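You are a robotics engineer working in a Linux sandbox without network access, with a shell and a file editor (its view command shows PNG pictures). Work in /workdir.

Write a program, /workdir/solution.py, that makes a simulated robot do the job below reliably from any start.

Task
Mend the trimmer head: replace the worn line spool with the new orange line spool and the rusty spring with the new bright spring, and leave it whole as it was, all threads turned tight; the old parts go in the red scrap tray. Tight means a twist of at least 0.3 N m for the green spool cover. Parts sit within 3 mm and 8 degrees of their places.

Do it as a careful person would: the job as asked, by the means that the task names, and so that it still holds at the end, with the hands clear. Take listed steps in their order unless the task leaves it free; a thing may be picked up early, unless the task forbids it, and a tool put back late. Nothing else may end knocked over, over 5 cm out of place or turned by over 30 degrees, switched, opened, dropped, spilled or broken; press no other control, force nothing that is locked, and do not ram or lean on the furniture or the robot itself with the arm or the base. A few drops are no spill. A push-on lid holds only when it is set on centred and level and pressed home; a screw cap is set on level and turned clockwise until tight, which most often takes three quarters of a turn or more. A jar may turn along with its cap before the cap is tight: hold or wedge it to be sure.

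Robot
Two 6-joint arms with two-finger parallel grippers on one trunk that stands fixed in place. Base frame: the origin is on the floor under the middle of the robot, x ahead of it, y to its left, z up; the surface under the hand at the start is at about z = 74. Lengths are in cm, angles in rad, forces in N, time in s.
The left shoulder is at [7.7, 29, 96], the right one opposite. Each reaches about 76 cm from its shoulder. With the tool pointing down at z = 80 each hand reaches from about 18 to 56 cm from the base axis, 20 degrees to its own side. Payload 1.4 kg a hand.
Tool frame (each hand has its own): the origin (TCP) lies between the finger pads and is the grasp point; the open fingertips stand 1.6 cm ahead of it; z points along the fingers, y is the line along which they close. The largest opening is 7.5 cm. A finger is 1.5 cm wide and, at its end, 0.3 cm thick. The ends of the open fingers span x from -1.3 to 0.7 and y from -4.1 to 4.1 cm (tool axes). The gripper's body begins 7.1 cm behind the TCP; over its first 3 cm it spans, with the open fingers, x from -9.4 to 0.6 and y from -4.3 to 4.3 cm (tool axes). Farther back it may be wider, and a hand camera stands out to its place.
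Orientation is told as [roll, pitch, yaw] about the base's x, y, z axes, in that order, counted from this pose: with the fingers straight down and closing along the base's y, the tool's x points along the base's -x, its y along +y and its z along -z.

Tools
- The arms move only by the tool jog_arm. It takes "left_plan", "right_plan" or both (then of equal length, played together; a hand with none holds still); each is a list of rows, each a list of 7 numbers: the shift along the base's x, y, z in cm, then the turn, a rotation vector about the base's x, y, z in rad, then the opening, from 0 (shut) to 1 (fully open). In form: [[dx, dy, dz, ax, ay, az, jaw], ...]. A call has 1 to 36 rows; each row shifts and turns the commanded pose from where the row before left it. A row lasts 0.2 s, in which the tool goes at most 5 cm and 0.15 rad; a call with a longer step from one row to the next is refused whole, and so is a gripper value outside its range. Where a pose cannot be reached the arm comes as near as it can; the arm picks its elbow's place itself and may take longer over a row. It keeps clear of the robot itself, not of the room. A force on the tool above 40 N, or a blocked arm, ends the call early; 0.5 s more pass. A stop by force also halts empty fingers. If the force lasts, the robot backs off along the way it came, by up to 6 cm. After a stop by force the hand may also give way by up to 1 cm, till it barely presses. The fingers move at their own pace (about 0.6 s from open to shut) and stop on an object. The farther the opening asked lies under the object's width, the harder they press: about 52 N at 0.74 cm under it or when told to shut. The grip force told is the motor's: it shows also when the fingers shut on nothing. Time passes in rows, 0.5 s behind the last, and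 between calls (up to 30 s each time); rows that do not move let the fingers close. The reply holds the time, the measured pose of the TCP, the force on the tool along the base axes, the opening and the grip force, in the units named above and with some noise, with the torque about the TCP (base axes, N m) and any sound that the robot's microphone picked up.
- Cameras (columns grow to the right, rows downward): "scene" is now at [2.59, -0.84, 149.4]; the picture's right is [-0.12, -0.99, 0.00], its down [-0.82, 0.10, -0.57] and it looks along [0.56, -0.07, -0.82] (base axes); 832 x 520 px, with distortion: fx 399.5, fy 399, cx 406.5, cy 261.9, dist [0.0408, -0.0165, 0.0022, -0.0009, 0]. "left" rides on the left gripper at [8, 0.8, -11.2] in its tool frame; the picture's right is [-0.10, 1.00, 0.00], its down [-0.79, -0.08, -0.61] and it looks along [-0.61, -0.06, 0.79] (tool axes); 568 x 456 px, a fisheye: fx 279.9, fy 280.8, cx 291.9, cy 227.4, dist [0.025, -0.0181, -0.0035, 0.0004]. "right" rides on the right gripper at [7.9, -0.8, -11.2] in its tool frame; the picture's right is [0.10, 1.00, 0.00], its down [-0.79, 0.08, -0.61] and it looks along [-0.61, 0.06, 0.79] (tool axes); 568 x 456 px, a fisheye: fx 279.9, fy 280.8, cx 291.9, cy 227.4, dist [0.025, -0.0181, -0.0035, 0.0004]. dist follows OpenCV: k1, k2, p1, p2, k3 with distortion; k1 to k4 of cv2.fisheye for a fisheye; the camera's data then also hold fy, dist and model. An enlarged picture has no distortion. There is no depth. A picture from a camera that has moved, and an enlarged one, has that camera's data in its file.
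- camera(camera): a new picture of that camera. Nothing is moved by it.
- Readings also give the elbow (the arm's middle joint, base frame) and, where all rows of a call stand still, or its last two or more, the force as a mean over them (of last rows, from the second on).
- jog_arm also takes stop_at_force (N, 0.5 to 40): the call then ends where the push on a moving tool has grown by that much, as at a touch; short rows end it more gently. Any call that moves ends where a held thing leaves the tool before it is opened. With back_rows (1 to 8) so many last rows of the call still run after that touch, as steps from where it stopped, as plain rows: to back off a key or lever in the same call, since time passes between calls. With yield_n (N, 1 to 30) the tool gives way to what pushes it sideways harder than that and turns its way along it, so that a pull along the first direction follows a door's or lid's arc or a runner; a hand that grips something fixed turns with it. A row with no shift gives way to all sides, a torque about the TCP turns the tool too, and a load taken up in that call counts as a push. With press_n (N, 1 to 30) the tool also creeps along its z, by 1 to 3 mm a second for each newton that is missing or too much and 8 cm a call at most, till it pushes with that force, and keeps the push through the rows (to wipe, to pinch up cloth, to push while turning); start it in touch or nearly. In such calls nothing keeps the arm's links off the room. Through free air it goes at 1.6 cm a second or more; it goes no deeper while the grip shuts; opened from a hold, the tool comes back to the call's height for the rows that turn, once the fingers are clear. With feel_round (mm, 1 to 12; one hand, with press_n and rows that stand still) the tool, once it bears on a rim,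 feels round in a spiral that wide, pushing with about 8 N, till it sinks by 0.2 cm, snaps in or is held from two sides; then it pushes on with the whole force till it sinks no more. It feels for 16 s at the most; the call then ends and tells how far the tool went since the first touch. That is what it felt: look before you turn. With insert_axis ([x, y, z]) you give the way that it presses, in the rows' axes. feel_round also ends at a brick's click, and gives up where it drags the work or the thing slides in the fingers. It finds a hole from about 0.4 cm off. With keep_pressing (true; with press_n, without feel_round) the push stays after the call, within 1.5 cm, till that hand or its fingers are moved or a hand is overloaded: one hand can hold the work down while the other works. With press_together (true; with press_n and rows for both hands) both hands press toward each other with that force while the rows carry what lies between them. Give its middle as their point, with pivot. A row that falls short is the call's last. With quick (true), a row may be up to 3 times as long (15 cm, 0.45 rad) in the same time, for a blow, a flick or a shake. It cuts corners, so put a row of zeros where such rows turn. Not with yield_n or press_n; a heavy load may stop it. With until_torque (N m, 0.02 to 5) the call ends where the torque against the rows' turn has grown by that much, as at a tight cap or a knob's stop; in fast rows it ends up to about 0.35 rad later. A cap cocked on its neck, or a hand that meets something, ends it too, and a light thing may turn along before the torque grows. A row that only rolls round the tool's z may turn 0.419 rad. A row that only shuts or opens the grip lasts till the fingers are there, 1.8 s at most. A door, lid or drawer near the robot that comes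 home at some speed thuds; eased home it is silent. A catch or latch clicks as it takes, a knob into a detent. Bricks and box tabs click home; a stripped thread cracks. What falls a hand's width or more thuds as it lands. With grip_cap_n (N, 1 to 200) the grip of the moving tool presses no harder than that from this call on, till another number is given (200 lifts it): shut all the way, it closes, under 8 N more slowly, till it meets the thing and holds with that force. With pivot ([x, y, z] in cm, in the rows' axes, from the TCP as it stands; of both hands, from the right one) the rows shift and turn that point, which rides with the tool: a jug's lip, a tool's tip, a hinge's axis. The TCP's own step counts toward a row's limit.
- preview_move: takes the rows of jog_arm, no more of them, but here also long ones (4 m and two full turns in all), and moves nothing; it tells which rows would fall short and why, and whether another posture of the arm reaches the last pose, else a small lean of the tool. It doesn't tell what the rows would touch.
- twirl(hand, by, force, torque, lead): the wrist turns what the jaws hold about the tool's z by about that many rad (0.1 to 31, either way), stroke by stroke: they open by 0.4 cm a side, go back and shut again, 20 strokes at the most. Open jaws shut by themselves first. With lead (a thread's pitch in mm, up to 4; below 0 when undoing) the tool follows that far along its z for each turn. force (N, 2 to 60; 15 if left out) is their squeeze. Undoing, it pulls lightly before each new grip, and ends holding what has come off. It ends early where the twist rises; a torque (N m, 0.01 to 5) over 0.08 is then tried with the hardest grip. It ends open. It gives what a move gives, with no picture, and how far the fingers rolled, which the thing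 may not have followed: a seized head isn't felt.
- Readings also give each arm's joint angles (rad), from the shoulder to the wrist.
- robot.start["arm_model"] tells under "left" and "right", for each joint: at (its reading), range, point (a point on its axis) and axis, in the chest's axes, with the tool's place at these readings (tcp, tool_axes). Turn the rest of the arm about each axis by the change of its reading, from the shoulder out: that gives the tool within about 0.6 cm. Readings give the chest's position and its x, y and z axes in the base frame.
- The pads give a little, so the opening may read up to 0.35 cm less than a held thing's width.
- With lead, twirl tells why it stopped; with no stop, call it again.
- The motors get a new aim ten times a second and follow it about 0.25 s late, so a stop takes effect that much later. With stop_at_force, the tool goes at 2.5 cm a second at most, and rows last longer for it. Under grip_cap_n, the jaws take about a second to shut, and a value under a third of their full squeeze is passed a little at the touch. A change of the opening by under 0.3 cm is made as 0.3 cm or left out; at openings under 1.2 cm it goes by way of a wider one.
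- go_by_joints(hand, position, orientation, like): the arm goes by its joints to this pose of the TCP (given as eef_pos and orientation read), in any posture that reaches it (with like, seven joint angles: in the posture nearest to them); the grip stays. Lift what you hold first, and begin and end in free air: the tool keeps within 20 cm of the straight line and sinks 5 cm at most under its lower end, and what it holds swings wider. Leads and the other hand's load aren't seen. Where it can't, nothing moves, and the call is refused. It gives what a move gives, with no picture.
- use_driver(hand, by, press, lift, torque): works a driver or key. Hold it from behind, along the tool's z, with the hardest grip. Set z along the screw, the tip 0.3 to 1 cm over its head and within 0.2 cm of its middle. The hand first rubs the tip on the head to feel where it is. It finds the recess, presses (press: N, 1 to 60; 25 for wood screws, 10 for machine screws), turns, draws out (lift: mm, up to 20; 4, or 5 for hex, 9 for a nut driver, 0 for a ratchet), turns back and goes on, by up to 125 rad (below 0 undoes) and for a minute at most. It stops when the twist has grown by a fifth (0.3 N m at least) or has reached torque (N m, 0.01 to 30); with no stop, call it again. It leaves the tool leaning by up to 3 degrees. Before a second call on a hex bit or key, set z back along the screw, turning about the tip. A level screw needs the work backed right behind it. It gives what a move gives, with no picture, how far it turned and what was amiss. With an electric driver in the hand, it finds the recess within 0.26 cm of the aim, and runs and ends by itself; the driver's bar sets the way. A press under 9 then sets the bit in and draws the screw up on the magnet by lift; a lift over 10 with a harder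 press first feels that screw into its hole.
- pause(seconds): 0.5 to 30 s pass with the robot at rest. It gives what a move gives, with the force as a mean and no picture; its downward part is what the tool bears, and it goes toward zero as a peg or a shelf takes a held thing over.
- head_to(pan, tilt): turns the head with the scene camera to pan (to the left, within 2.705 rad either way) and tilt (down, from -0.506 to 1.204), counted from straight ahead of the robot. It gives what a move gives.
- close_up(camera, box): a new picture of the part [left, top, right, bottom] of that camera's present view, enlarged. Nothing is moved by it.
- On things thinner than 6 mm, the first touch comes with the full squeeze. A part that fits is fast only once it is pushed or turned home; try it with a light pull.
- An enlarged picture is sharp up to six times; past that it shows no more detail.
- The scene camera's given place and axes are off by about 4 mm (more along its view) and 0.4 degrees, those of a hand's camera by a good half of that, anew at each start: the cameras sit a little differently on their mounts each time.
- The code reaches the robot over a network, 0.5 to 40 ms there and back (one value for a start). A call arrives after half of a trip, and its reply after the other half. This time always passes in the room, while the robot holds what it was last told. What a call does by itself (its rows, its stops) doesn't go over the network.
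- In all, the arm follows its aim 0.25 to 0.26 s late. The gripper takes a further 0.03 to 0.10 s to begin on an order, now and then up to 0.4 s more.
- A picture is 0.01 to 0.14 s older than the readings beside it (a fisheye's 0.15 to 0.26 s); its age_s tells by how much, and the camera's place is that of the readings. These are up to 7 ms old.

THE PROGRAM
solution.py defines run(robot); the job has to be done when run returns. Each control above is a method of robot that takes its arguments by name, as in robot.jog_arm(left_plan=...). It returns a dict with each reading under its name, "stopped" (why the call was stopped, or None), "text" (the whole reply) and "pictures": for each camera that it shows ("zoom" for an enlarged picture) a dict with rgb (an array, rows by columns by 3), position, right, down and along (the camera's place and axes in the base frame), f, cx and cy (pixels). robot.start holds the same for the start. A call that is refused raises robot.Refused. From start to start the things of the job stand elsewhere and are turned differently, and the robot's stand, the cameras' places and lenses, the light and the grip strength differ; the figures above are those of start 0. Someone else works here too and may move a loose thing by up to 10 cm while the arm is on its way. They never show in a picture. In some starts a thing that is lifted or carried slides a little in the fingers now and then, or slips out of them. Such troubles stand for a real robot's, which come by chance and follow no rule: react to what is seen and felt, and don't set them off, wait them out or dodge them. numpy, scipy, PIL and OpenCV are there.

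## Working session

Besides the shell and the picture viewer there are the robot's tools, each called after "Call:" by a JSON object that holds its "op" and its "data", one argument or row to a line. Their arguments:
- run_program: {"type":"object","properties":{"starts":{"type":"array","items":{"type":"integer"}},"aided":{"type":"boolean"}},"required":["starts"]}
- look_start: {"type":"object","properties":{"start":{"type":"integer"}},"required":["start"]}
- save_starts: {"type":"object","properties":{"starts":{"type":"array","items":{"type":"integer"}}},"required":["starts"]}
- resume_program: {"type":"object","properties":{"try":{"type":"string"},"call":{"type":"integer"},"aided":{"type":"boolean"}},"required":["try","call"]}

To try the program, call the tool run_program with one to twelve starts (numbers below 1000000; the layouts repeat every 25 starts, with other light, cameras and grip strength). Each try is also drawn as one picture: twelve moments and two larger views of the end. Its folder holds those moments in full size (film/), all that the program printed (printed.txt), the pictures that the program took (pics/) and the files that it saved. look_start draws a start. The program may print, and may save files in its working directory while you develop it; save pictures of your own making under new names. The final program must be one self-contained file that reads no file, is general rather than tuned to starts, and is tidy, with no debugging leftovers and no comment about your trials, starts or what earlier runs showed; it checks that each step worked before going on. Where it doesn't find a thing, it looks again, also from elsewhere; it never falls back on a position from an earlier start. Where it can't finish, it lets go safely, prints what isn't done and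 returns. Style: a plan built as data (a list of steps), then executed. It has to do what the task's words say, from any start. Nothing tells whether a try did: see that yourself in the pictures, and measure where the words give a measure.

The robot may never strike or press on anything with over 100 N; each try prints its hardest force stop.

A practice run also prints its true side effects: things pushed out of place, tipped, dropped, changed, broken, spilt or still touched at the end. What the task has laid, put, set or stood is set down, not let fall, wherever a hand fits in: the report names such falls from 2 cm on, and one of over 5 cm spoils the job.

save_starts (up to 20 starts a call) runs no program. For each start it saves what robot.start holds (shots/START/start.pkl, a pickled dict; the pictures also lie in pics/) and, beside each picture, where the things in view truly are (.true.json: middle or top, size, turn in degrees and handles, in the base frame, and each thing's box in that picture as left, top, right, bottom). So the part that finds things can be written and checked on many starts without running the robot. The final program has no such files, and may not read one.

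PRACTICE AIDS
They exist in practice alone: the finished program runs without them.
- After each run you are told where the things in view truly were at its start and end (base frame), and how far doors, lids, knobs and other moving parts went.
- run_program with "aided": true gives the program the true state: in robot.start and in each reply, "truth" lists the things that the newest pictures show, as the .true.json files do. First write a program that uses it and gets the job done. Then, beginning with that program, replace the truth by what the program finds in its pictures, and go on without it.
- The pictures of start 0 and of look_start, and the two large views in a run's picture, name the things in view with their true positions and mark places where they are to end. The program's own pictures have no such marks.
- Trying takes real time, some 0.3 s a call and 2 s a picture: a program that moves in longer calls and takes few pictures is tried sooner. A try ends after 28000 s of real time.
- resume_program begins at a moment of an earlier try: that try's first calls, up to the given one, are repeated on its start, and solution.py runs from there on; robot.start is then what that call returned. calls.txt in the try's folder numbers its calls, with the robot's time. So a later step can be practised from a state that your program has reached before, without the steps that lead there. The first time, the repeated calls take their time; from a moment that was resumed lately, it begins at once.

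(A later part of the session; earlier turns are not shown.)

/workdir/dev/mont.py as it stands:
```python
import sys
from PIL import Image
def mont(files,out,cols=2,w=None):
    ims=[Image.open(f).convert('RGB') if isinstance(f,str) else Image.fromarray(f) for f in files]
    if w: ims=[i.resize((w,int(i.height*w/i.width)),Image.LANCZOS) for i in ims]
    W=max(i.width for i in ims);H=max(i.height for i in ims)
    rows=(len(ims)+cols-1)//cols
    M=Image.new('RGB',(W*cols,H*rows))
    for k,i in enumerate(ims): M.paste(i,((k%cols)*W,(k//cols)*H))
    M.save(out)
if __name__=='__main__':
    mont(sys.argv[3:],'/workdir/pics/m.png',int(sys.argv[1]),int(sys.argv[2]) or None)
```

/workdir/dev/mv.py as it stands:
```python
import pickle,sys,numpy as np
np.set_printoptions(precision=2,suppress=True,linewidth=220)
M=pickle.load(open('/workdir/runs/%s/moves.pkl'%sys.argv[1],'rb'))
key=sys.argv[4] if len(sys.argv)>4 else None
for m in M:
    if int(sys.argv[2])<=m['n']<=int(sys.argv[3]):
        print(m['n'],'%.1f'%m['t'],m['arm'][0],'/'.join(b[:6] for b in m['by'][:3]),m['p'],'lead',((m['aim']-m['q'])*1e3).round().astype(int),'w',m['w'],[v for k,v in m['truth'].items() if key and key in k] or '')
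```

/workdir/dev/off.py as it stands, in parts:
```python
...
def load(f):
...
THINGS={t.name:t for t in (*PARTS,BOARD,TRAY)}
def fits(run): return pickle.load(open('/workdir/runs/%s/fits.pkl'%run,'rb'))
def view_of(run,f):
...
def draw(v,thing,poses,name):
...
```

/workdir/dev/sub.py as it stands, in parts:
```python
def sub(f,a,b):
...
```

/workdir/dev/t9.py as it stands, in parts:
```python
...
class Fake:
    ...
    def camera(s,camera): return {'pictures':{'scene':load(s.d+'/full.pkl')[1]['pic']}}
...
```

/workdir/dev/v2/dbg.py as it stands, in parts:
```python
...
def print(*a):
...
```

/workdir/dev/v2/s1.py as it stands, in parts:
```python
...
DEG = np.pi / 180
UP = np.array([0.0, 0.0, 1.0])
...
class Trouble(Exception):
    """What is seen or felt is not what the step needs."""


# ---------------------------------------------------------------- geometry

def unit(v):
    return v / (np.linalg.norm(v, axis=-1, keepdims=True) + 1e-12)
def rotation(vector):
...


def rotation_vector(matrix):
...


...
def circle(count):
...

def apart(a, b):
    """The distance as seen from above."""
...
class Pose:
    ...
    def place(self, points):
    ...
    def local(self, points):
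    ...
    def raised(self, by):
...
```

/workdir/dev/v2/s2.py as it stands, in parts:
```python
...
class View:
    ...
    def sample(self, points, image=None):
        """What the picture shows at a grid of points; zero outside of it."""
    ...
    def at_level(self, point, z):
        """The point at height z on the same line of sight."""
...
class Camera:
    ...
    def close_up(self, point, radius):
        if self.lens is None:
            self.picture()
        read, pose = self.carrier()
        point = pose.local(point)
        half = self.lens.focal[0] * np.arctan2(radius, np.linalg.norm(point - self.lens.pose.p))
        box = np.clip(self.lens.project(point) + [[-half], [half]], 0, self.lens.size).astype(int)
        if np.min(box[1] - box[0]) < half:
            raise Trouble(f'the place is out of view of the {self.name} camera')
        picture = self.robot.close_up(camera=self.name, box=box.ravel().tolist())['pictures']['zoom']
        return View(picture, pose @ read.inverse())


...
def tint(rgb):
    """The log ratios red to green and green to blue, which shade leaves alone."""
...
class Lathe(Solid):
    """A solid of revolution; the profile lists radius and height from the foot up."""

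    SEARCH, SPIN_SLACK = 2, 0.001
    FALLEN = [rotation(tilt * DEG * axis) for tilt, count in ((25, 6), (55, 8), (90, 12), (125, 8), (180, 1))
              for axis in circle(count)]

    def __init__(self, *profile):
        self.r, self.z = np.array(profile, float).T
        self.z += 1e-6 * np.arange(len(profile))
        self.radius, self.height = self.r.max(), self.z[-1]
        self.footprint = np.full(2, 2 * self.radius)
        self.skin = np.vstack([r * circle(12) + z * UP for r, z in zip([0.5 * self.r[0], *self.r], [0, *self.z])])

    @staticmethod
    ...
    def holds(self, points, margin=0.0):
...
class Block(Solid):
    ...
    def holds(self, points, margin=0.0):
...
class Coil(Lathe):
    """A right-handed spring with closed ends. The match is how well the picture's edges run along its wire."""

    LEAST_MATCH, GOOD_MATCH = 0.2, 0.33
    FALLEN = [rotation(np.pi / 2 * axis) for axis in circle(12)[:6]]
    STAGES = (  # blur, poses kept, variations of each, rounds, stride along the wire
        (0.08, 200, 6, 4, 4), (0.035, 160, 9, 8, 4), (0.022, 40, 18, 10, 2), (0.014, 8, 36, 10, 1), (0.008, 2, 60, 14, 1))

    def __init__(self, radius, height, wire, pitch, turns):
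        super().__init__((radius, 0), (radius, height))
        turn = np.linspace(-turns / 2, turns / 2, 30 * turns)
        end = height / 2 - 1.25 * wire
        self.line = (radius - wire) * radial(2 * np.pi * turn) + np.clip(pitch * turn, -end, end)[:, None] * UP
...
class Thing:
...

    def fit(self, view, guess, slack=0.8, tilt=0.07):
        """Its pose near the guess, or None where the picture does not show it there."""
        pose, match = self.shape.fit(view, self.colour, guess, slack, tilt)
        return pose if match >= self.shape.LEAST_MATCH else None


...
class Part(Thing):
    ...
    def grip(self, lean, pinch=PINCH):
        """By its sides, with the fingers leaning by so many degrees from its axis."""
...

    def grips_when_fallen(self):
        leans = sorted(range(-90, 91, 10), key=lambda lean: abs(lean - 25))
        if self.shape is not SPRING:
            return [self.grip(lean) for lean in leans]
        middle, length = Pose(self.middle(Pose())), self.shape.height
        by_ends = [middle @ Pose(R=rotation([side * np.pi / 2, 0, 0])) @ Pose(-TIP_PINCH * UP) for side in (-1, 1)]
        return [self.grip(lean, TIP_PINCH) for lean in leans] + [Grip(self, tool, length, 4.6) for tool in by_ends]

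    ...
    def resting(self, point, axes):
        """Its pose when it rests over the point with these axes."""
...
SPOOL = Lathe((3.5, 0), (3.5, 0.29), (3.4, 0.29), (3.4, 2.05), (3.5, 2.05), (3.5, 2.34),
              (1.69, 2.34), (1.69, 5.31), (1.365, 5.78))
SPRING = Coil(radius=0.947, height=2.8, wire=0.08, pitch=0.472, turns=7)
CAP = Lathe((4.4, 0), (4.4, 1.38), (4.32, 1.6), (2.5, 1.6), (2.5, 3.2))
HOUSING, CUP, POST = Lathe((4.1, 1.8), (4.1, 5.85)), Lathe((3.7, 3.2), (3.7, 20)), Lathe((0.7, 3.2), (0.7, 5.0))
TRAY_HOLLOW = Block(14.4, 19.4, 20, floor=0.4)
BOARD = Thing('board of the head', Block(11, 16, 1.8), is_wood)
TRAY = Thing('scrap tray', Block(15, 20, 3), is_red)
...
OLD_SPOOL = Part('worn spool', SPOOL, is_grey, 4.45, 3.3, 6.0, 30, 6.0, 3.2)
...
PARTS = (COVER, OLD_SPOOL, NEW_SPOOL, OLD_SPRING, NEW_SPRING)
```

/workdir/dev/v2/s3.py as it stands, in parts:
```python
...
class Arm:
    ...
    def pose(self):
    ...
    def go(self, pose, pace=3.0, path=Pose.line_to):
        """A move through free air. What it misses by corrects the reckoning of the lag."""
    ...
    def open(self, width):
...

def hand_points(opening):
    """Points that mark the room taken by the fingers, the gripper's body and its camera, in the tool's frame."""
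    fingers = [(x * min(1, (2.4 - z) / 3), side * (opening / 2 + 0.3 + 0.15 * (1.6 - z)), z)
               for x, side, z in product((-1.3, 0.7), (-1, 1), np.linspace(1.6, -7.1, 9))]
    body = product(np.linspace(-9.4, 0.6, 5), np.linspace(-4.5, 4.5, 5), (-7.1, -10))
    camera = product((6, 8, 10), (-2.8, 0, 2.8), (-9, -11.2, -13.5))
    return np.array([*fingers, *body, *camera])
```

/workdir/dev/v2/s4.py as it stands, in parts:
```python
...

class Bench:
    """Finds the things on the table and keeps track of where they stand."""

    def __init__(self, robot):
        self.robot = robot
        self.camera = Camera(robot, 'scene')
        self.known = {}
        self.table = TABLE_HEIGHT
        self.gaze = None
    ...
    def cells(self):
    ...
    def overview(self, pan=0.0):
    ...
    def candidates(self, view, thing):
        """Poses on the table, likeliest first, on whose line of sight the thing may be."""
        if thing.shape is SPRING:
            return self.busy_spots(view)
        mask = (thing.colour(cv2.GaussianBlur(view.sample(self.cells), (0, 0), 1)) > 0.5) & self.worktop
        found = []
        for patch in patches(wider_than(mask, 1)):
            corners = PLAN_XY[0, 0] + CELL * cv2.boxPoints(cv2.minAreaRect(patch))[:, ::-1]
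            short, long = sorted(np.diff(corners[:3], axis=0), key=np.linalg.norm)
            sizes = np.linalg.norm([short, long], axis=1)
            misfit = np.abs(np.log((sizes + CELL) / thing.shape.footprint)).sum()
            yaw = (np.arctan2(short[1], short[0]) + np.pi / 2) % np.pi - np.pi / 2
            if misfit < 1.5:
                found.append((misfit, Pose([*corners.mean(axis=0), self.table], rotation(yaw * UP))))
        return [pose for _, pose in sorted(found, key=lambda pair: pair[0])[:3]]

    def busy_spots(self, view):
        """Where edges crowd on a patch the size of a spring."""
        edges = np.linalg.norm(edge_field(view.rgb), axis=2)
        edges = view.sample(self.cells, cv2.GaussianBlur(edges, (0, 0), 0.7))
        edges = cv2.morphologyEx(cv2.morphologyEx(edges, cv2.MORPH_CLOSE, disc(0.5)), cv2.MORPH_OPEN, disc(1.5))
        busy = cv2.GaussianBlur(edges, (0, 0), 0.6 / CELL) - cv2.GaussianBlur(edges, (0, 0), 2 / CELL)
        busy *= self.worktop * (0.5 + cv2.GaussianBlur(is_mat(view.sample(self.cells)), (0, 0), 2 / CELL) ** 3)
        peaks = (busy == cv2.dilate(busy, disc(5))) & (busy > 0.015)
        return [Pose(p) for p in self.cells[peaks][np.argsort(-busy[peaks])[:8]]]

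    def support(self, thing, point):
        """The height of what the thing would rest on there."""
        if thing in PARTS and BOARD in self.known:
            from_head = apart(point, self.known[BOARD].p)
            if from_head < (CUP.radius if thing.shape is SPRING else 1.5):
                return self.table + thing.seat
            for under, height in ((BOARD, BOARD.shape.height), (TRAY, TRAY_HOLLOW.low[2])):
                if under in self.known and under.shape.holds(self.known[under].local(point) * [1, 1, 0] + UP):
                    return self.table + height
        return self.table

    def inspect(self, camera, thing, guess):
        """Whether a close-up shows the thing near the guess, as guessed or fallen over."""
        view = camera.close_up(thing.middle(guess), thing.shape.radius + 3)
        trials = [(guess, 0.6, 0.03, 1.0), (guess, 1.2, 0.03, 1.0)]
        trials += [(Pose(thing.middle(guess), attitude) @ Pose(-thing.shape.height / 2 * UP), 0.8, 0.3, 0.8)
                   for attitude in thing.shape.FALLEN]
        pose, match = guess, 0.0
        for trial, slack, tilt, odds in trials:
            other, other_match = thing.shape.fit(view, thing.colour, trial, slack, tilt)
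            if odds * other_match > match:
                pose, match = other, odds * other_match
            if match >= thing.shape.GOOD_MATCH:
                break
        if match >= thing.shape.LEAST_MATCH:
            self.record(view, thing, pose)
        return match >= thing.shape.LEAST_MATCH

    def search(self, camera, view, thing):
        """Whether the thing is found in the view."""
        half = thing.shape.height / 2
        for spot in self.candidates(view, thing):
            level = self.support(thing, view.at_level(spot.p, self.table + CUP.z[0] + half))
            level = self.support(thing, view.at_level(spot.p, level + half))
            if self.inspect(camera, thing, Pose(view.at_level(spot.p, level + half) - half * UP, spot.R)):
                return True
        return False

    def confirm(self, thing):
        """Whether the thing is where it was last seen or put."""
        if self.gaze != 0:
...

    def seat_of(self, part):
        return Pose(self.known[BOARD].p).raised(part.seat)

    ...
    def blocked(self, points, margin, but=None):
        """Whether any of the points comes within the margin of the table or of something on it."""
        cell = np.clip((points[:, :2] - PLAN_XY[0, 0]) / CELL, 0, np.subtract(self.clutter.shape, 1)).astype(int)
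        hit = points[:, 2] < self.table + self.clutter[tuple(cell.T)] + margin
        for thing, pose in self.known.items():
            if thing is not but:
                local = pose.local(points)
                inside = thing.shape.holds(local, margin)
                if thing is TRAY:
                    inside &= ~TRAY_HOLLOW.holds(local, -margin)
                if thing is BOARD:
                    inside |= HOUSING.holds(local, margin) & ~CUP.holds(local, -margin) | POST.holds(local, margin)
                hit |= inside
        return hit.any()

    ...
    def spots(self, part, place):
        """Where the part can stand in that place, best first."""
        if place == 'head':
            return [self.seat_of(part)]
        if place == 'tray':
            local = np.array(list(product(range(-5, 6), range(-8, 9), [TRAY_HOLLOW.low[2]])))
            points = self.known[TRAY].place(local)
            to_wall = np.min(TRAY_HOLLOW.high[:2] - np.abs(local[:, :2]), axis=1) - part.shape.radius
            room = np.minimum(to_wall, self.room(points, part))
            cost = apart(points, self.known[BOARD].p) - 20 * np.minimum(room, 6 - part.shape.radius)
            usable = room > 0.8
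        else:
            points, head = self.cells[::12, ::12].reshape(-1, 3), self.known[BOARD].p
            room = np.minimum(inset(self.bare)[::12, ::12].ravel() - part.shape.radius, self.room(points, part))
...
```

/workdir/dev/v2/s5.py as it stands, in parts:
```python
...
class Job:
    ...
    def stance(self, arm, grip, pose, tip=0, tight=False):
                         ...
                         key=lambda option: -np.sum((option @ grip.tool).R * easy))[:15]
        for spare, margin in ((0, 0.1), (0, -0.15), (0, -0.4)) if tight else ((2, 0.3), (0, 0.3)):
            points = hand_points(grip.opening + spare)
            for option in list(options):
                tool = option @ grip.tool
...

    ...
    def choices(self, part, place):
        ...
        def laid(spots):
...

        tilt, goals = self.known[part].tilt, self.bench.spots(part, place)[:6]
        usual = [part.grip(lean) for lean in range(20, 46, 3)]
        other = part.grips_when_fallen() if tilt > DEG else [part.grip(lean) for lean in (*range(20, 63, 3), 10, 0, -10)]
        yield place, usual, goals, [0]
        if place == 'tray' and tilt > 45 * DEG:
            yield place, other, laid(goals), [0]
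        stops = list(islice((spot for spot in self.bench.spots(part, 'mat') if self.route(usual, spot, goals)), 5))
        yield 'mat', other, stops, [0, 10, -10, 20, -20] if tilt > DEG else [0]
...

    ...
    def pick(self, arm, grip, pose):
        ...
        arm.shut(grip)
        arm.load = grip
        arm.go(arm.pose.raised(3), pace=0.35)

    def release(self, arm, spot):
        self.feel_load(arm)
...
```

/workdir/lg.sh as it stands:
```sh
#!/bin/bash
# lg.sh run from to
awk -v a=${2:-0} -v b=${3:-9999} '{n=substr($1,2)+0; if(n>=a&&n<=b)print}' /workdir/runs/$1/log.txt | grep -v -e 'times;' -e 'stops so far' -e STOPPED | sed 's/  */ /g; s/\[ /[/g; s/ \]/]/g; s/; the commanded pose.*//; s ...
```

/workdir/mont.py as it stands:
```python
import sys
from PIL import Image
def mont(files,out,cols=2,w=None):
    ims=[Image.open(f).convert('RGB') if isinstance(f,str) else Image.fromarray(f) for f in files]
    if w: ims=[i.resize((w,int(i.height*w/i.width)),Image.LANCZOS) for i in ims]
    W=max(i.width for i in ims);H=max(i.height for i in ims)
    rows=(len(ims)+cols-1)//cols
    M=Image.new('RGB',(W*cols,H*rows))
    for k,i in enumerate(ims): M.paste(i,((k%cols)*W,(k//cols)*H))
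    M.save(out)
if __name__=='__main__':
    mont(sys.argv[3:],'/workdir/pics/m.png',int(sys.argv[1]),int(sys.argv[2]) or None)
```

View /workdir/pics/m.png

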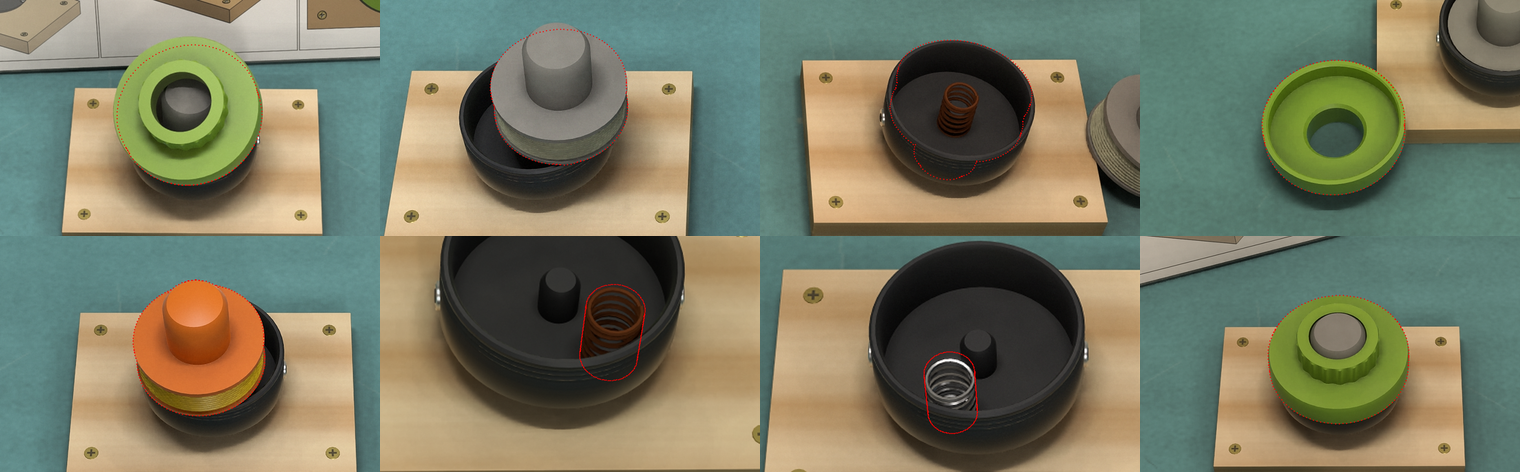

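```bash
cd /workdir; ./lg.sh 030_start1 160 167 | cut -c1-110 | head -24; echo; ./lg.sh 030_start6 225 262 | grep -v -e 'S scrap' -e 'S spool' -e 'S orange' -e 'S bright' | cut -c1-150; echo;  ./lg.sh 030_start8 293 331 | grep -v -e 'S scrap' -e 'S spool' -e 'S orange'| cut -c1-150; python3 dev/mv.py 030_start8 316 331 bright
```

```text
[160 271s] twists 0.09 0.09 0.09 0.08 0.12 0.09 [49.64 3.59 88.65] ([50.2, 3.3, 82.5], 23.0, 24)
[167 281s] fit#23 S spool cover m0.02 [49.71 3.73 77.01] d [0.07 0.14 0.07] ax [-0. -0.] ([50.2, 3.3, 82.5], 2
[167 281s] fit#23 S spool cover m0.25 [52.46 3.31 78.51] d [2.82 -0.28 1.57] ax [0. 0.] ([50.2, 3.3, 82.5], 23
[167 281s] fit#23 S spool cover m0.42 [51.73 3.23 78.26] d [2.15 -0.22 1.41] ax [-48.8 -5.] ([50.2, 3.3, 82.5]
[167 281s] fit#23 S spool cover m0.28 [50.93 4.37 78.32] d [1.24 0.81 0.93] ax [-47.6 27.5] ([50.2, 3.3, 82.5]
[167 281s] fit#23 S spool cover m0.26 [50.94 2.38 77.8] d [1.3 -1.21 0.72] ax [-49.5 -28.5] ([50.2, 3.3, 82.5]
[167 281s] fit#23 S spool cover m0.52 [51.89 3.09 78.35] d [1.94 -0.28 1.37] ax [11.1 -7.8] ([50.2, 3.3, 82.5]
[167 281s] SEEN spool cover [51.89 3.09 78.35] 166 ([50.2, 3.3, 82.5], 23.0, 24)

[233 389s] SEEN scrap tray [55.18 -43.89 75.22] 0 ([54.5, -45.0, 75.5], -90.0, 0)
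[234 389s] fit#46 S rusty spring m0.32 [49.08 -7.76 78.68] d [0.69 -1.27 0.35] ax [0.5 -0.4] ([49.0, -8.6, 78.6], -79.0, 0)
[234 389s] fit#46 S rusty spring m0.32 [49.16 -7.77 78.57] d [0.77 -1.29 0.24] ax [0.5 -0.4] ([49.0, -8.6, 78.6], -79.0, 0)
[234 389s] fit#46 S rusty spring m0.25 [48.94 -7.7 79.15] d [0.52 -1.62 1.37] ax [51.4 -12.3] ([49.0, -8.6, 78.6], -79.0, 0)
[234 389s] fit#46 S rusty spring m0.26 [48.79 -7.65 79.13] d [0.55 -0.91 1.34] ax [51.8 -11.1] ([49.0, -8.6, 78.6], -79.0, 0)
[234 389s] SEEN rusty spring [49.32 -7.8 78.32] 0 ([49.0, -8.6, 78.6], -79.0, 0)
[235 389s] SEEN spool cover [37.32 -6.18 75.32] 0 ([37.1, -6.9, 75.6], -10.0, 0)
[236 389s] SEEN orange spool [55.49 28.1 76.61] 0 ([55.4, 27.1, 76.9], -1.0, 0)
[237 389s] SEEN bright spring [54.62 14.29 75.12] 0 ([54.5, 13.4, 75.4], -54.0, 0)
[238 389s] LEG rusty spring tray right lean 20.0 open 3.6 [49.32 -7.8 76.92] 0 [57.1 -48.92 74.12] 0 z [0.33 -0.11 -0.94] [0.32 -0.12 -0.94]
[243 405s] fit#51 H board m0.78 [51.71 -6.46 74.79] d [0.41 -0.29 0.16] ax [-0.5 0.2] 
[245 406s] fit#52 H rusty spring m0.29 [49.44 -7.81 78.25] d [0.12 -0. -0.07] ax [0.1 -0.2] ([49.0, -8.6, 78.6], -79.0, 0)
[248 410s] fit#53 H board m0.77 [51.24 -6.18 74.41] d [-0.07 -0.02 -0.22] ax [0.1 0.1] 
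[250 411s] fit#54 H rusty spring m0.27 [49.33 -7.79 78.35] d [-0.13 0.01 0.1] ax [1. 0.1] ([49.0, -8.6, 78.6], -79.0, 0)
[257 420s] settle [-0.26 -0.05 -0.34] 0.5 -> [-0.16 -0.09 -0.05] 0.4 in 6
[259 423s] Trouble in "put the rusty spring in the scrap tray": the fingers shut to 1.12 cm, not on the rusty spring

[301 491s] fit#65 S bright sprin m0.30 [49.72 4.8 77.12] d [-0.65 0.19 -1.18] ax [-1.1 0.2] ([48.5, 3.9, 78.6], -82.0, 0)
[301 491s] fit#65 S bright sprin m0.31 [50.12 4.84 76.5] d [-0.26 0.24 -1.8] ax [-1. -0.] ([48.5, 3.9, 78.6], -82.0, 0)
[301 491s] fit#65 S bright sprin m0.20 [49.48 5.1 77.02] d [-1.05 0.16 -1.46] ax [54.8 -14.9] ([48.5, 3.9, 78.6], -82.0, 0)
[301 491s] fit#65 S bright sprin m0.27 [49.02 4.73 78.24] d [-1.2 -0.01 0.63] ax [49.9 5.7] ([48.5, 3.9, 78.6], -82.0, 0)
[301 491s] fit#65 S bright sprin m0.23 [49.58 4.69 77.34] d [-0.84 0.48 -0.35] ax [50. 12.7] ([48.5, 3.9, 78.6], -82.0, 0)
[301 491s] SEEN bright spring [50.12 4.84 76.5] 0 ([48.5, 3.9, 78.6], -82.0, 0)
[302 491s] SEEN spool cover [36.71 3.55 75.29] 0 ([36.6, 2.7, 75.6], -157.0, 0)
[303 491s] SEEN orange spool [72.48 35.6 76.58] 0 ([72.1, 34.7, 76.9], -40.0, 0)
[304 491s] LEG bright spring mat left lean 0.0 open 2.8 [50.12 4.84 75.1] 0 [40. -6. 73.69] 0 z [0. 0. -1.] [0. 0. -1.]
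[309 508s] fit#69 H board m0.77 [51.92 4.33 74.59] d [0.73 0.53 -0.01] ax [-0.3 -1.4] 
[311 510s] fit#70 H bright sprin m0.43 [48.62 4.83 78.25] d [-1.51 -0.03 1.75] ax [0.2 1.] ([48.5, 3.9, 78.6], -82.0, 0)
[314 513s] fit#71 H board m0.64 [51.05 3.61 74.82] d [-0.14 -0.21 0.22] ax [-0.3 0.5] 
[316 514s] fit#72 H bright sprin m0.39 [48.79 4.92 78.36] d [0.18 0.15 0.11] ax [-0. -1.7] ([48.5, 3.9, 78.6], -82.0, 0)
[320 519s] settle [-0.22 0.18 -0.57] 0.5 -> [-0.11 0.06 -0.02] 0.3 in 3
[321 525s] grip [48.43 5.04 79.32] 2.16 ([48.6, 4.3, 78.6], -78.0, 0)
[323 530s] Trouble in "set the bright spring on its post": something holds the left hand back
[327 535s] Trouble in "set the bright spring on its post": something holds the left hand back
[331 542s] Trouble in "set the bright spring on its post": something holds the left hand back
317 516.3 l follow/slide/go [48.58  5.07 78.74] lead [10 24 -3 -1 14 16] w 2.79 [([48.5, 3.9, 78.6], -82.0, 0)]
318 517.2 l settle/pick/bring [48.63  5.05 78.85] lead [ 10 -25 -21   6   9  11] w 2.79 [([48.5, 3.9, 78.6], -82.0, 0)]
319 518.2 l settle/pick/bring [48.68  4.99 79.24] lead [ 10 -29 -14   1   2   8] w 2.79 [([48.5, 3.9, 78.6], -82.0, 0)]
320 519.1 l settle/pick/bring [48.69  4.95 79.29] lead [  9 -29 -14 -11  -2   4] w 2.82 [([48.5, 3.9, 78.6], -82.0, 0)]
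321 525.0 l shut/pick/bring [48.43  5.04 79.32] lead [  7 -27 -15 -19  -7  18] w 2.16 [([48.6, 4.3, 78.6], -78.0, 0)]
322 528.6 l follow/slide/go [48.29  5.17 79.46] lead [  1 -59 -63  77 -28  15] w 2.16 [([48.6, 4.3, 78.6], -79.0, 1)]
323 529.5 l go/pick/bring [48.43  5.27 79.25] lead [ 2 -5  2  5 -3  8] w 2.16 [([48.7, 4.3, 78.8], -79.0, 0)]
324 530.5 l let_go/carry_/run [48.43  5.27 79.25] lead [ 2 -6  3  5 -3 10] w 2.16 [([48.7, 4.3, 78.8], -79.0, 0)]
326 534.3 l follow/slide/go [48.41  5.35 79.51] lead [ -5 -74 -84 110 -17   8] w 2.19 [([48.6, 4.3, 78.8], -79.0, 1)]
327 535.4 l go/travel/set_do [48.47  5.33 79.24] lead [-1 -7  3  4 -3  2] w 2.19 [([48.6, 4.3, 78.8], -79.0, 1)]
328 536.4 l let_go/carry_/run [48.47  5.33 79.24] lead [-1 -4 -2  9 -3  4] w 2.19 [([48.6, 4.3, 78.8], -79.0, 1)]
330 540.7 l follow/slide/go [48.38  5.33 79.45] lead [ -3 -61 -73  98  -7   4] w 2.22 [([48.6, 4.3, 78.8], -79.0, 1)]
331 541.6 l go/travel/set_do [48.45  5.28 79.22] lead [-1 -5  0  6 -2  0] w 2.22 [([48.6, 4.3, 78.8], -79.0, 1)]
```

```bash
cd /workdir; python3 dev/mv.py 030_start2 304 326 | cut -c1-150; python3 - <<'E'
import pickle,numpy as np
np.set_printoptions(precision=2,suppress=True,linewidth=220)
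for m in pickle.load(open('runs/030_start2/moves.pkl','rb')):
    if 306<=m['n']<=326 and m['arm']=='left': print(m['n'],m['q'],m['F'])
E
grep -n -A3 -E '^33[0-9] ' runs/030_start2/calls.txt | cut -c1-200 | head -20; ls runs/030_start2/film
```

```text
304 488.8 l settle/pick/bring [45.23 22.21 75.25] lead [ 11  22 -16   4  12  -9] w 3.6 
305 489.8 l settle/pick/bring [45.28 22.08 75.4 ] lead [  9   8 -14   4  12  -9] w 3.6 
306 490.7 l settle/pick/bring [45.39 22.07 75.52] lead [  6   9 -17   0  13 -10] w 3.6 
307 492.6 l shut/pick/bring [45.42 22.05 75.54] lead [  6   8 -15  -2  13 -10] w 1.79 
308 496.1 l follow/slide/go [45.17 22.14 78.23] lead [  6 -29 -18  12  13  -5] w 1.79 
309 499.2 l follow/slide/drop [47.91 21.49 76.23] lead [ -9  15 -25 165 -14  -9] w 1.79 
310 500.4 l drop/after_/bring [48.27 21.37 76.45] lead [ -8  11  -4 160 -11  -9] w 3.29 
311 502.9 l follow/slide/drop [51.94 20.61 79.75] lead [ -7 -10 -31 179 -13  -8] w 3.29 
312 505.2 l drop/after_/bring [52.3  20.52 80.12] lead [ -6  -6 -22 183 -11  -8] w 0.0 
313 506.2 l let_go/carry_/run [52.32 20.52 80.13] lead [ -6  -7 -18 181 -11  -8] w 0.0 
315 507.9 l open/let_go/carry_ [52.3  20.51 79.81] lead [ 0 -3  2 -2  0  0] w 0.0 
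316 509.2 l open/let_go/carry_ [52.59 20.45 80.13] lead [0 5 0 7 1 2] w 2.0 
318 510.9 r let_go/carry_/run [ 20.03 -46.65 100.19] lead [-1  0  0  0  0 -1] w 3.58 
321 514.8 l let_go/carry_/run [55.75 19.73 79.26] lead [  0  -9 -16  -1   0   0] w 2.0 
323 516.6 r let_go/carry_/run [ 20.03 -46.65 100.19] lead [0 0 0 0 0 0] w 3.58 
326 519.8 l let_go/carry_/run [55.64 19.76 77.28] lead [ 0 25 -8 18 -2  0] w 2.0 
306 [0.24 0.57 1.99 0.16 1.59 0.05] [-3.2, 1.8, 0.3]
307 [0.24 0.57 1.98 0.16 1.59 0.05] [-4.7, 1.8, 0.0]
308 [0.24 0.51 1.96 0.26 1.59 0.05] [-0.3, 1.6, -5.6]
309 [0.23 1.22 0.75 1.34 1.55 0.01] [-16.8, 3.1, -2.4]
310 [0.23 1.23 0.73 1.35 1.55 0.01] [-12.9, 1.7, -1.7]
311 [0.23 1.19 0.64 1.31 1.55 0.01] [-8.3, 0.4, -5.6]
312 [0.23 1.18 0.63 1.31 1.55 0.01] [-13.3, 2.3, -5.9]
313 [0.23 1.18 0.63 1.31 1.55 0.01] [-12.3, 1.9, -6.7]
315 [0.23 1.19 0.62 1.31 1.55 0.02] [-6.2, 1.8, -0.9]
316 [0.23 1.18 0.63 1.3  1.55 0.01] [-12.3, 2.4, -1.2]
321 [0.23 1.24 0.54 1.22 1.56 0.02] [-12.5, 3.0, -6.3]
326 [0.23 1.28 0.53 1.2  1.56 0.02] [14.4, -3.5, -1.8]
330:330 492.6 s jog_arm
331:331 496.1 s jog_arm
332:332 499.2 s jog_arm
333:333 500.4 s jog_arm
334:334 502.9 s jog_arm
335:335 505.2 s jog_arm
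336:336 506.2 s pause
337:337 507.0 s go_by_joints
338:338 507.9 s jog_arm
339:339 509.2 s jog_arm
340-340 509.9 s go_by_joints
341-341 510.9 s pause
342-342 511.6 s go_by_joints
00_0s.png
01_15s.png
02_27s.png
03_68s.png
04_108s.png
05_152s.png
06_198s.png
07_279s.png
08_380s.png
09_469s.png
10_475s.png
11_540s.png
```

```bash
cd /workdir; ls runs/030_start8/film runs/030_start6/film | tr '\n' ' '; cat > dev/t16.py <<'E'
exec(open('off.py').read())
names=[]
for run,ks in (('030_start8',(71,72)),('030_start6',(53,54))):
    for k in ks:
        f=[f for f in fits(run) if f['k']==k][0]; v=view_of(run,f); draw(v,THINGS[f['thing']],[Pose(*f['fit'])],'c%s%d'%(run[9:],k)); names.append('pics/c%s%d.png'%(run[9:],k))
import os; os.system('cd /workdir; python3 mont.py 4 400 '+' '.join(names))
for run,n in (('030_start8',321),('030_start6',257)):
    print([m['q'] for m in pickle.load(open('/workdir/runs/%s/moves.pkl'%run,'rb')) if m['n']==n])
print(pickle.load(open('/workdir/shots/1/start.pkl','rb'))['arm_model']['left']['range'])
Q=np.array([m['q'] for d in glob.glob('/workdir/runs/029*') for m in pickle.load(open(d+'/moves.pkl','rb')) if m['n']>6]); print(Q.min(0),Q.max(0))
E
cd dev; timeout 100 python3 t16.py
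```

```text
runs/030_start6/film: 00_0s.png 01_17s.png 02_64s.png 03_118s.png 04_187s.png 05_289s.png 06_439s.png 07_510s.png 08_617s.png 09_716s.png 10_815s.png 11_910s.png  runs/030_start8/film: 00_0s.png 01_15s.png 02_27s.png 03_64s.png 04_109s.png 05_159s.png 06_204s.png 07_284s.png 08_378s.png 09_464s.png 10_496s.png 11_578s.png [array([0.46, 1.1 , 0.87, 1.2 , 1.58, 1.54])]
[array([0.48, 0.84, 1.35, 0.72, 1.8 , 0.8 ])]
[[-2.58309, 3.01942], [-1.53589, 2.05949], [0.0, 0.0], [0.03491, 3.05433], [-1.53589, 1.53589], [0.03491, 3.10669], [-2.05949, 2.05949]]
[-0.93 -0.17  0.46 -0.21  1.13 -1.41] [0.87 1.21 2.23 1.46 1.99 1.32]
```

View /workdir/pics/m.png

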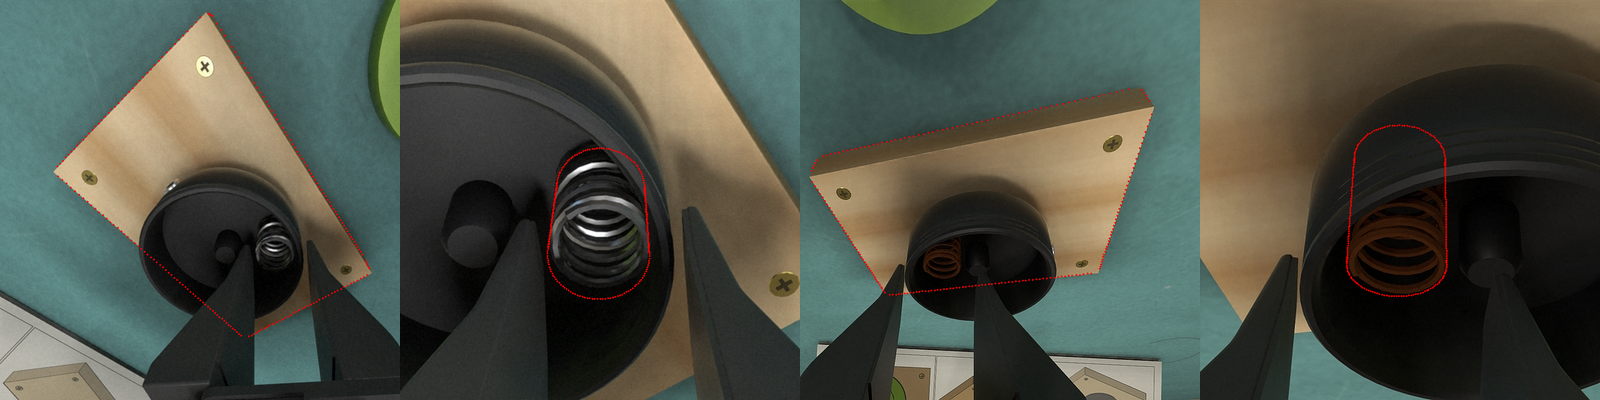

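```bash
cd /workdir; python3 -c "
from PIL import Image
im=Image.open('runs/030_start2/film.png'); im.crop((0,600,1280,1000)).save('pics/m.png')"; python3 - <<'E'
import pickle,numpy as np,glob
np.set_printoptions(precision=2,suppress=True,linewidth=220)
M=[m for d in glob.glob('/workdir/runs/029*') for m in pickle.load(open(d+'/moves.pkl','rb')) if m['n']>6 and m['q'][3]>1.25]
M.sort(key=lambda m:-m['q'][3])
for m in M[:300:30]: print(m['q'],m['p'],m['by'][:4],((m['aim']-m['q'])*1e3).round())
E
```

```text
[-0.91 -0.12  1.77  1.46  1.49 -0.1 ] [ 19.98 -46.74 100.24] ['follow', 'slide', 'go', 'travel'] [-10. -14. -19.  18. -17.   2.]
[-0.88  0.01  1.73  1.45  1.6   0.04] [ 20.06  46.61 100.2 ] ['follow', 'slide', 'go', 'travel'] [ -7. -21.  17.   8.  10. -10.]
[-0.86 -0.06  1.75  1.44  1.57  0.03] [ 19.97 -46.64 100.27] ['follow', 'slide', 'go', 'travel'] [ -6. -15. -24.  14.  -8.   9.]
[-0.87 -0.12  1.81  1.43  1.5  -0.02] [ 19.84  46.59 100.03] ['follow', 'slide', 'go', 'travel'] [ -8. -12.   4.  18. -10.  11.]
[-0.83 -0.04  1.76  1.43  1.58  0.02] [ 19.92  46.53 100.12] ['follow', 'slide', 'go', 'travel'] [ -9. -18.  10.  14.   9.   4.]
[-0.92 -0.05  1.78  1.42  1.54 -0.06] [ 19.96 -46.55 100.12] ['let_go', 'carry_out', 'run', 'run'] [ 0.  1. -1.  2.  0.  1.]
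[-0.87 -0.03  1.76  1.42  1.57 -0.01] [ 19.95  46.72 100.07] ['open', 'reach_over_cover', 'unscrew', 'take_off_cover'] [-1. -1.  1.  0. -2.  2.]
[-0.88 -0.05  1.75  1.42  1.58 -0.07] [ 20.03  46.63 100.1 ] ['open', 'pick', 'bring', 'carry_out'] [-1.  0. -1.  2.  1.  0.]
[-0.87 -0.04  1.76  1.41  1.57  0.01] [ 20.15 -46.72 100.11] ['let_go', 'carry_out', 'run', 'run'] [ 1. -0.  0.  0. -0. -1.]
[-0.87 -0.03  1.76  1.41  1.58  0.  ] [ 20.05  46.92 100.06] ['let_go', 'carry_out', 'run', 'run'] [ -7. -22.  14. -11.   2. -12.]
```

View /workdir/pics/m.png

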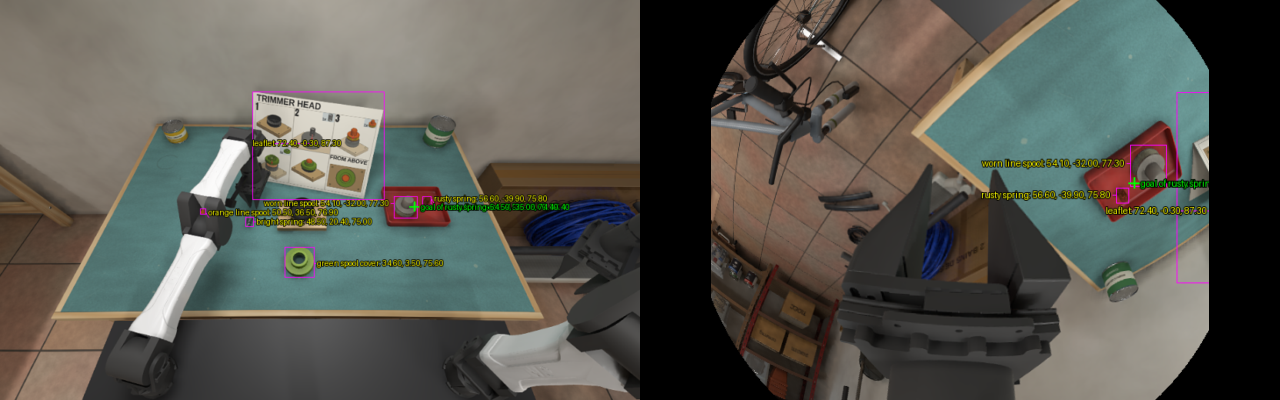

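```bash
cd /workdir/dev; cat > t17.py <<'E'
exec(open('off.py').read())
import collections
S=collections.defaultdict(list)
for d in sorted(glob.glob('/workdir/runs/02[49]_*')):
    run=d.split('/')[-1]; seen=set()
    for f in fits(run):
        th=THINGS[f['thing']]; cam='S' if f['view'][0][2]>130 else 'H'
        if f['tilt']>0.2 or f['match']<0.3 or (f['k'],th.name) in seen or th in (BOARD,TRAY): continue
        seen.add((f['k'],th.name)); pose=Pose(*f['fit'])
        if th.shape is SPRING:
            if abs(pose.p[0]-51)>1.5 or not 76<pose.p[2]<78: continue
            name='housing'; shape=SPOOL
        else: name=th.name; shape=th.shape
        if name=='spool cover' and len(S[name,cam])>150: continue
        v=view_of(run,f); c=v.sample(pose.place(shape.skin*[.8,.8,1])[None])[0]
        S[name,cam].append((np.median(c.max(axis=1)),np.median(c.max(axis=1))/np.median(v.rgb.max(axis=2))))
for k,x in sorted(S.items()): print(k,len(x),np.percentile(np.array(x)[:,0],[0,5,50,95,100]),np.percentile(np.array(x)[:,1],[0,5,50,95,100]))
E
timeout 500 python3 t17.py
```

```text
('housing', 'H') 1 [103.74 103.74 103.74 103.74 103.74] [0.93 0.93 0.93 0.93 0.93]
('housing', 'S') 59 [36.92 38.64 45.24 51.11 52.42] [0.37 0.38 0.68 0.75 0.78]
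('orange spool', 'H') 106 [ 75.82  87.06 108.04 130.92 141.52] [0.79 0.85 0.94 1.16 1.24]
('orange spool', 'S') 162 [159.16 166.55 200.36 223.95 228.73] [1.25 1.41 1.51 1.59 1.61]
('spool cover', 'H') 151 [37.49 43.1  57.66 77.45 86.53] [0.42 0.44 0.62 0.76 0.85]
('spool cover', 'S') 151 [123.96 130.16 152.78 169.04 171.56] [1.02 1.07 1.2  1.24 1.26]
('worn spool', 'H') 24 [ 47.73  51.36  69.31  87.33 108.21] [0.58 0.6  0.69 0.81 0.83]
('worn spool', 'S') 73 [ 89.4  101.32 116.07 139.65 142.82] [0.9  0.91 0.94 0.99 1.  ]
```

```bash
cd /workdir/dev && python3 - <<'E'
from sub import sub
sub('s2.py',"""    FALLEN = [rotation(tilt * DEG * axis) for tilt, count in ((25, 6), (55, 8), (90, 12), (125, 8), (180, 1))
              for axis in circle(count)]
""","""    FALLEN = [rotation(tilt * DEG * axis) for tilt, count in ((0, 1), (20, 6), (45, 8), (90, 12)) for axis in circle(count)]
""")
sub('s2.py',"""    def grips_when_fallen(self):
        leans = sorted(range(-90, 91, 10), key=lambda lean: abs(lean - 25))
""","""    def awkward_grips(self):
        \"\"\"For a part that is far off, hemmed in or has fallen over.\"\"\"
        leans = sorted([*range(-90, 20, 10), *range(20, 65, 3), 70, 80, 90], key=lambda lean: abs(lean - 20))
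""")
sub('s3.py','''def hand_points(opening):
    """Points that mark the room taken by the fingers, the gripper's body and its camera, in the tool's frame."""
    fingers = [(x * min(1, (2.4 - z) / 3), side * (opening / 2 + 0.3 + 0.15 * (1.6 - z)), z)
               for x, side, z in product((-1.3, 0.7), (-1, 1), np.linspace(1.6, -7.1, 9))]
''','''def hand_points(*openings):
    """Points that mark the room taken by the fingers, the gripper's body and its camera, in the tool's frame."""
    fingers = [(x * min(1, (2.4 - z) / 3), side * (opening / 2 + 0.3 + 0.15 * (1.6 - z)), z)
               for opening, x, side, z in product(openings, (-1.3, -0.3, 0.7), (-1, 1), 2.6 - np.geomspace(1, 9.7, 9))]
''')
sub('s5.py',"""((0, 0.1), (0, -0.15), (0, -0.4)) if tight else ((2, 0.3), (0, 0.3)):
            points = hand_points(grip.opening + spare)
""","""((0, 0.1), (0, -0.1), (0, -0.3)) if tight else ((2, 0.3), (0, 0.3)):
            points = hand_points(*np.linspace(grip.width, grip.opening + spare, 4))
""")
sub('s5.py',"""        usual = [part.grip(lean) for lean in range(20, 46, 3)]
        other = part.grips_when_fallen() if tilt > DEG else [part.grip(lean) for lean in (*range(20, 63, 3), 10, 0, -10)]
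""","""        usual, other = [part.grip(lean) for lean in range(20, 46, 3)], part.awkward_grips()
""")
sub('s5.py',"""        if place == 'tray' and tilt > 45 * DEG:
            yield place, other, laid(goals), [0]
""","""        if place == 'tray':
            yield place, other, laid(goals) if tilt > 45 * DEG else goals, [0]
""")
sub('s5.py',"""        arm.load = grip
        arm.go(arm.pose.raised(3), pace=0.35)
""","""        arm.go(arm.pose.raised(3), pace=0.35)
        arm.load = grip
""")
sub('s4.py',"""HOUSING.holds(local, margin) & ~CUP.holds(local, -margin) | POST.holds(local, margin)""","""HOUSING.holds(local, max(margin, 0.3)) & ~CUP.holds(local, -margin) | POST.holds(local, margin)""")
sub('s4.py','''        """Poses on the table, likeliest first, on whose line of sight the thing may be."""
        if thing.shape is SPRING:
            return self.busy_spots(view)
''','''        """Poses, likeliest first, on whose line of sight the thing may be."""
        if thing.shape is SPRING:
            in_cup = self.known[BOARD].place(2.3 * circle(5) + (CUP.z[0] + 1) * UP)
            in_tray = self.known[TRAY].place(list(product((0, -5, 5), (-2.4, 2.4, -7.2, 7.2), [1.4])))
            return [Pose(p) for p in (*self.busy_spots(view), *in_cup, *in_tray)]
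''')
sub('s4.py',"""        return [Pose(p) for p in self.cells[peaks][np.argsort(-busy[peaks])[:8]]]
""","""        return self.cells[peaks][np.argsort(-busy[peaks])[:8]]
""")
s=open('s4.py').read()
a=s.index("    def support(self"); b=s.index("    def seat_of")
s=s[:a]+'''    def support(self, thing, point):
        """The height of what the thing would rest on there."""
        if thing in PARTS and BOARD in self.known:
            from_head = apart(point, self.known[BOARD].p)
            if from_head < CUP.radius:
                return self.table + (thing.seat if thing.shape is SPRING or from_head < 0.8 else HOUSING.height)
            for under, height in ((BOARD, BOARD.shape.height), (TRAY, TRAY_HOLLOW.low[2])):
                if under in self.known and under.shape.holds(self.known[under].local(point) * [1, 1, 0] + UP):
                    return self.table + height
        return self.table

    def grounded(self, view, thing, point, rise):
        """The point on the same line of sight that is so high over the thing's support."""
        level = self.table + (thing.seat if thing in PARTS else 0)
        for _ in range(2):
            level = self.support(thing, view.at_level(point, level + rise))
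        return view.at_level(point, level + rise)

    def inspect(self, camera, thing, guess):
        """Whether a close-up shows the thing near the guess, as guessed or fallen over."""
        view = camera.close_up(thing.middle(guess), thing.shape.radius + 3)
        trials = [(guess, 0.6, 0.03, 1.0), (guess, 1.2, 0.03, 1.0)]
        trials += [(thing.around(thing.middle(guess), axes), thing.shape.STRAY, 0.3, 0.8) for axes in thing.shape.FALLEN]
        pose, match = guess, 0.0
        for trial, slack, tilt, odds in trials:
            other, other_match = thing.shape.fit(view, thing.colour, trial, slack, tilt)
            if odds * other_match > match and not (thing is OLD_SPOOL and is_black(view, other)):
                pose, match = other, odds * other_match
            if match >= thing.shape.GOOD_MATCH:
                break
        if match >= thing.shape.LEAST_MATCH:
            self.record(view, thing, pose)
        return match >= thing.shape.LEAST_MATCH

    def search(self, camera, view, thing):
        """Whether the thing is found in the view."""
        for spot in self.candidates(view, thing):
            with suppress(OutOfView):
                if self.inspect(camera, thing, thing.around(self.grounded(view, thing, spot.p, thing.shape.height / 2), spot.R)):
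                    return True
        return False

    def confirm(self, thing):
        """Whether the thing is where it was last seen or put."""
        if self.gaze != 0:
            self.overview()
        return thing in self.known and self.inspect(self.camera, thing, self.known[thing])

    def record(self, view, thing, pose):
        """Notes a sighting. Distance is seen poorly, so the thing is put on its support unless it clearly perches."""
        if thing is BOARD:
            self.table = pose.p[2]
        if thing in PARTS:
            axes = pose.R if pose.tilt > 5 * DEG else np.eye(3)
            rise = thing.middle(thing.resting(np.zeros(3), axes))[2]
        else:
            axes, rise = rotation(rotation_vector(pose.R) * UP), thing.shape.height / 2
        seen = thing.middle(pose)
        middle = self.grounded(view, thing, seen, rise)
        perches = thing.shape in (SPOOL, CAP) and (abs(seen[2] - middle[2]) > 1.2 or pose.tilt > 5 * DEG)
        self.known[thing] = thing.around(seen if perches else middle, axes)

'''+s[b:]
s=s.replace('''class Bench:''','''def is_black(view, pose):
    """Tells the empty housing from the worn spool, which has the same tint."""
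    return np.median(view.sample(pose.place(0.8 * SPOOL.skin)[None]).max(axis=-1)) < 70


class Bench:''')
open('s4.py','w').write(s)
sub('s2.py',"""    def fit(self, view, guess, slack=0.8""","""    def around(self, middle, axes):
        return Pose(middle, axes) @ Pose(-self.shape.height / 2 * UP)

    def fit(self, view, guess, slack=0.8""")
sub('s2.py',"""    SEARCH, SPIN_SLACK = 2, 0.001
""","""    SEARCH, SPIN_SLACK, STRAY = 2, 0.001, 1.3
""")
sub('s2.py',"""    LEAST_MATCH, GOOD_MATCH = 0.2, 0.33
""","""    LEAST_MATCH, GOOD_MATCH, STRAY = 0.2, 0.33, 0.8
""")
sub('s2.py',"raise Trouble(f'the place is out of view","raise OutOfView(f'the place is out of view")
sub('s1.py','''    """What is seen or felt is not what the step needs."""
''','''    """What is seen or felt is not what the step needs."""


class OutOfView(Trouble):
    pass
''')
E
cat > t18.py <<'E'
exec(open('off.py').read())
class Cam:
    def __init__(s,v): s.v=v
    def close_up(s,*a): return s.v
cases=[('030_start1','spool cover',158),('030_start9','worn spool',184),('030_start14','worn spool',176),('030_start5','orange spool',389),('030_start6','rusty spring',224),('030_start8','bright spring',292),('030_start3','spool cover',146),('030_start2','worn spool',184)]
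for run,th,n in cases:
    A=fits(run); T=THINGS[th]
    F=[f for f in A if f['thing']==th and f['n']>n and f['view'][0][2]>130]
    F=[f for f in F if f['n']<F[0]['n']+12]
    f=max(F,key=lambda f:f['match']); v=view_of(run,f)
    b=Bench(None); fb=max([x for x in A if x['thing']==BOARD.name and x['view'][0][2]>130],key=lambda f:f['match']); b.record(view_of(run,fb),BOARD,Pose(*fb['fit']))
    for g in (b.seat_of(T),Pose(b.seat_of(T).p+[-1,.5,0]).raised(b.support(T,b.known[BOARD].p+[-1,.5,0])-b.seat_of(T).p[2])):
        t=time.time(); b.known.pop(T,0); ok=b.inspect(Cam(v),T,g)
        print(run,th,ok and (T.middle(b.known[T])-b.known[BOARD].p+[51,0,74],round(b.known[T].tilt/DEG)),f['truth'],'%.0fs'%(time.time()-t))
E
timeout 500 python3 t18.py
```

```text
030_start1 spool cover (array([49.97,  0.2 , 82.86]), 23) ([50.2, 3.3, 82.5], 23.0, 24) 0s
030_start1 spool cover (array([49.84,  0.21, 83.08]), 22) ([50.2, 3.3, 82.5], 23.0, 24) 0s
030_start9 worn spool (array([51.04, -1.68, 82.74]), 0) ([50.9, 11.4, 82.9], -89.0, 3) 1s
030_start9 worn spool (array([51.04, -1.63, 82.74]), 0) ([50.9, 11.4, 82.9], -89.0, 3) 0s
030_start14 worn spool False ([50.8, -28.8, 77.8], -93.0, 16) 5s
030_start14 worn spool False ([50.8, -28.8, 77.8], -93.0, 16) 5s
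030_start5 orange spool (array([50.13,  0.59, 82.74]), 0) ([50.0, 3.6, 82.9], 158.0, 3) 1s
030_start5 orange spool (array([50.17,  0.58, 82.74]), 0) ([50.0, 3.6, 82.9], 158.0, 3) 0s
030_start6 rusty spring (array([49.02, -1.63, 78.6 ]), 0) ([49.0, -8.6, 78.6], -79.0, 0) 4s
030_start6 rusty spring (array([49.01, -1.63, 78.6 ]), 0) ([49.0, -8.6, 78.6], -79.0, 0) 4s
030_start8 bright spring (array([48.77,  0.91, 78.6 ]), 0) ([48.5, 3.9, 78.6], -82.0, 0) 4s
030_start8 bright spring (array([48.77,  0.91, 78.6 ]), 0) ([48.5, 3.9, 78.6], -82.0, 0) 4s
030_start3 spool cover (array([50.98, -0.  , 80.8 ]), 0) ([51.0, 3.0, 80.8], -16.0, 0) 0s
030_start3 spool cover (array([50.98, -0.  , 80.8 ]), 0) ([51.0, 3.0, 80.8], -16.0, 0) 0s
030_start2 worn spool (array([51.13, -0.03, 80.09]), 0) ([51.1, 3.0, 80.1], -94.0, 0) 5s
030_start2 worn spool (array([49.56, -0.12, 82.2 ]), 0) ([51.1, 3.0, 80.1], -94.0, 0) 4s
```

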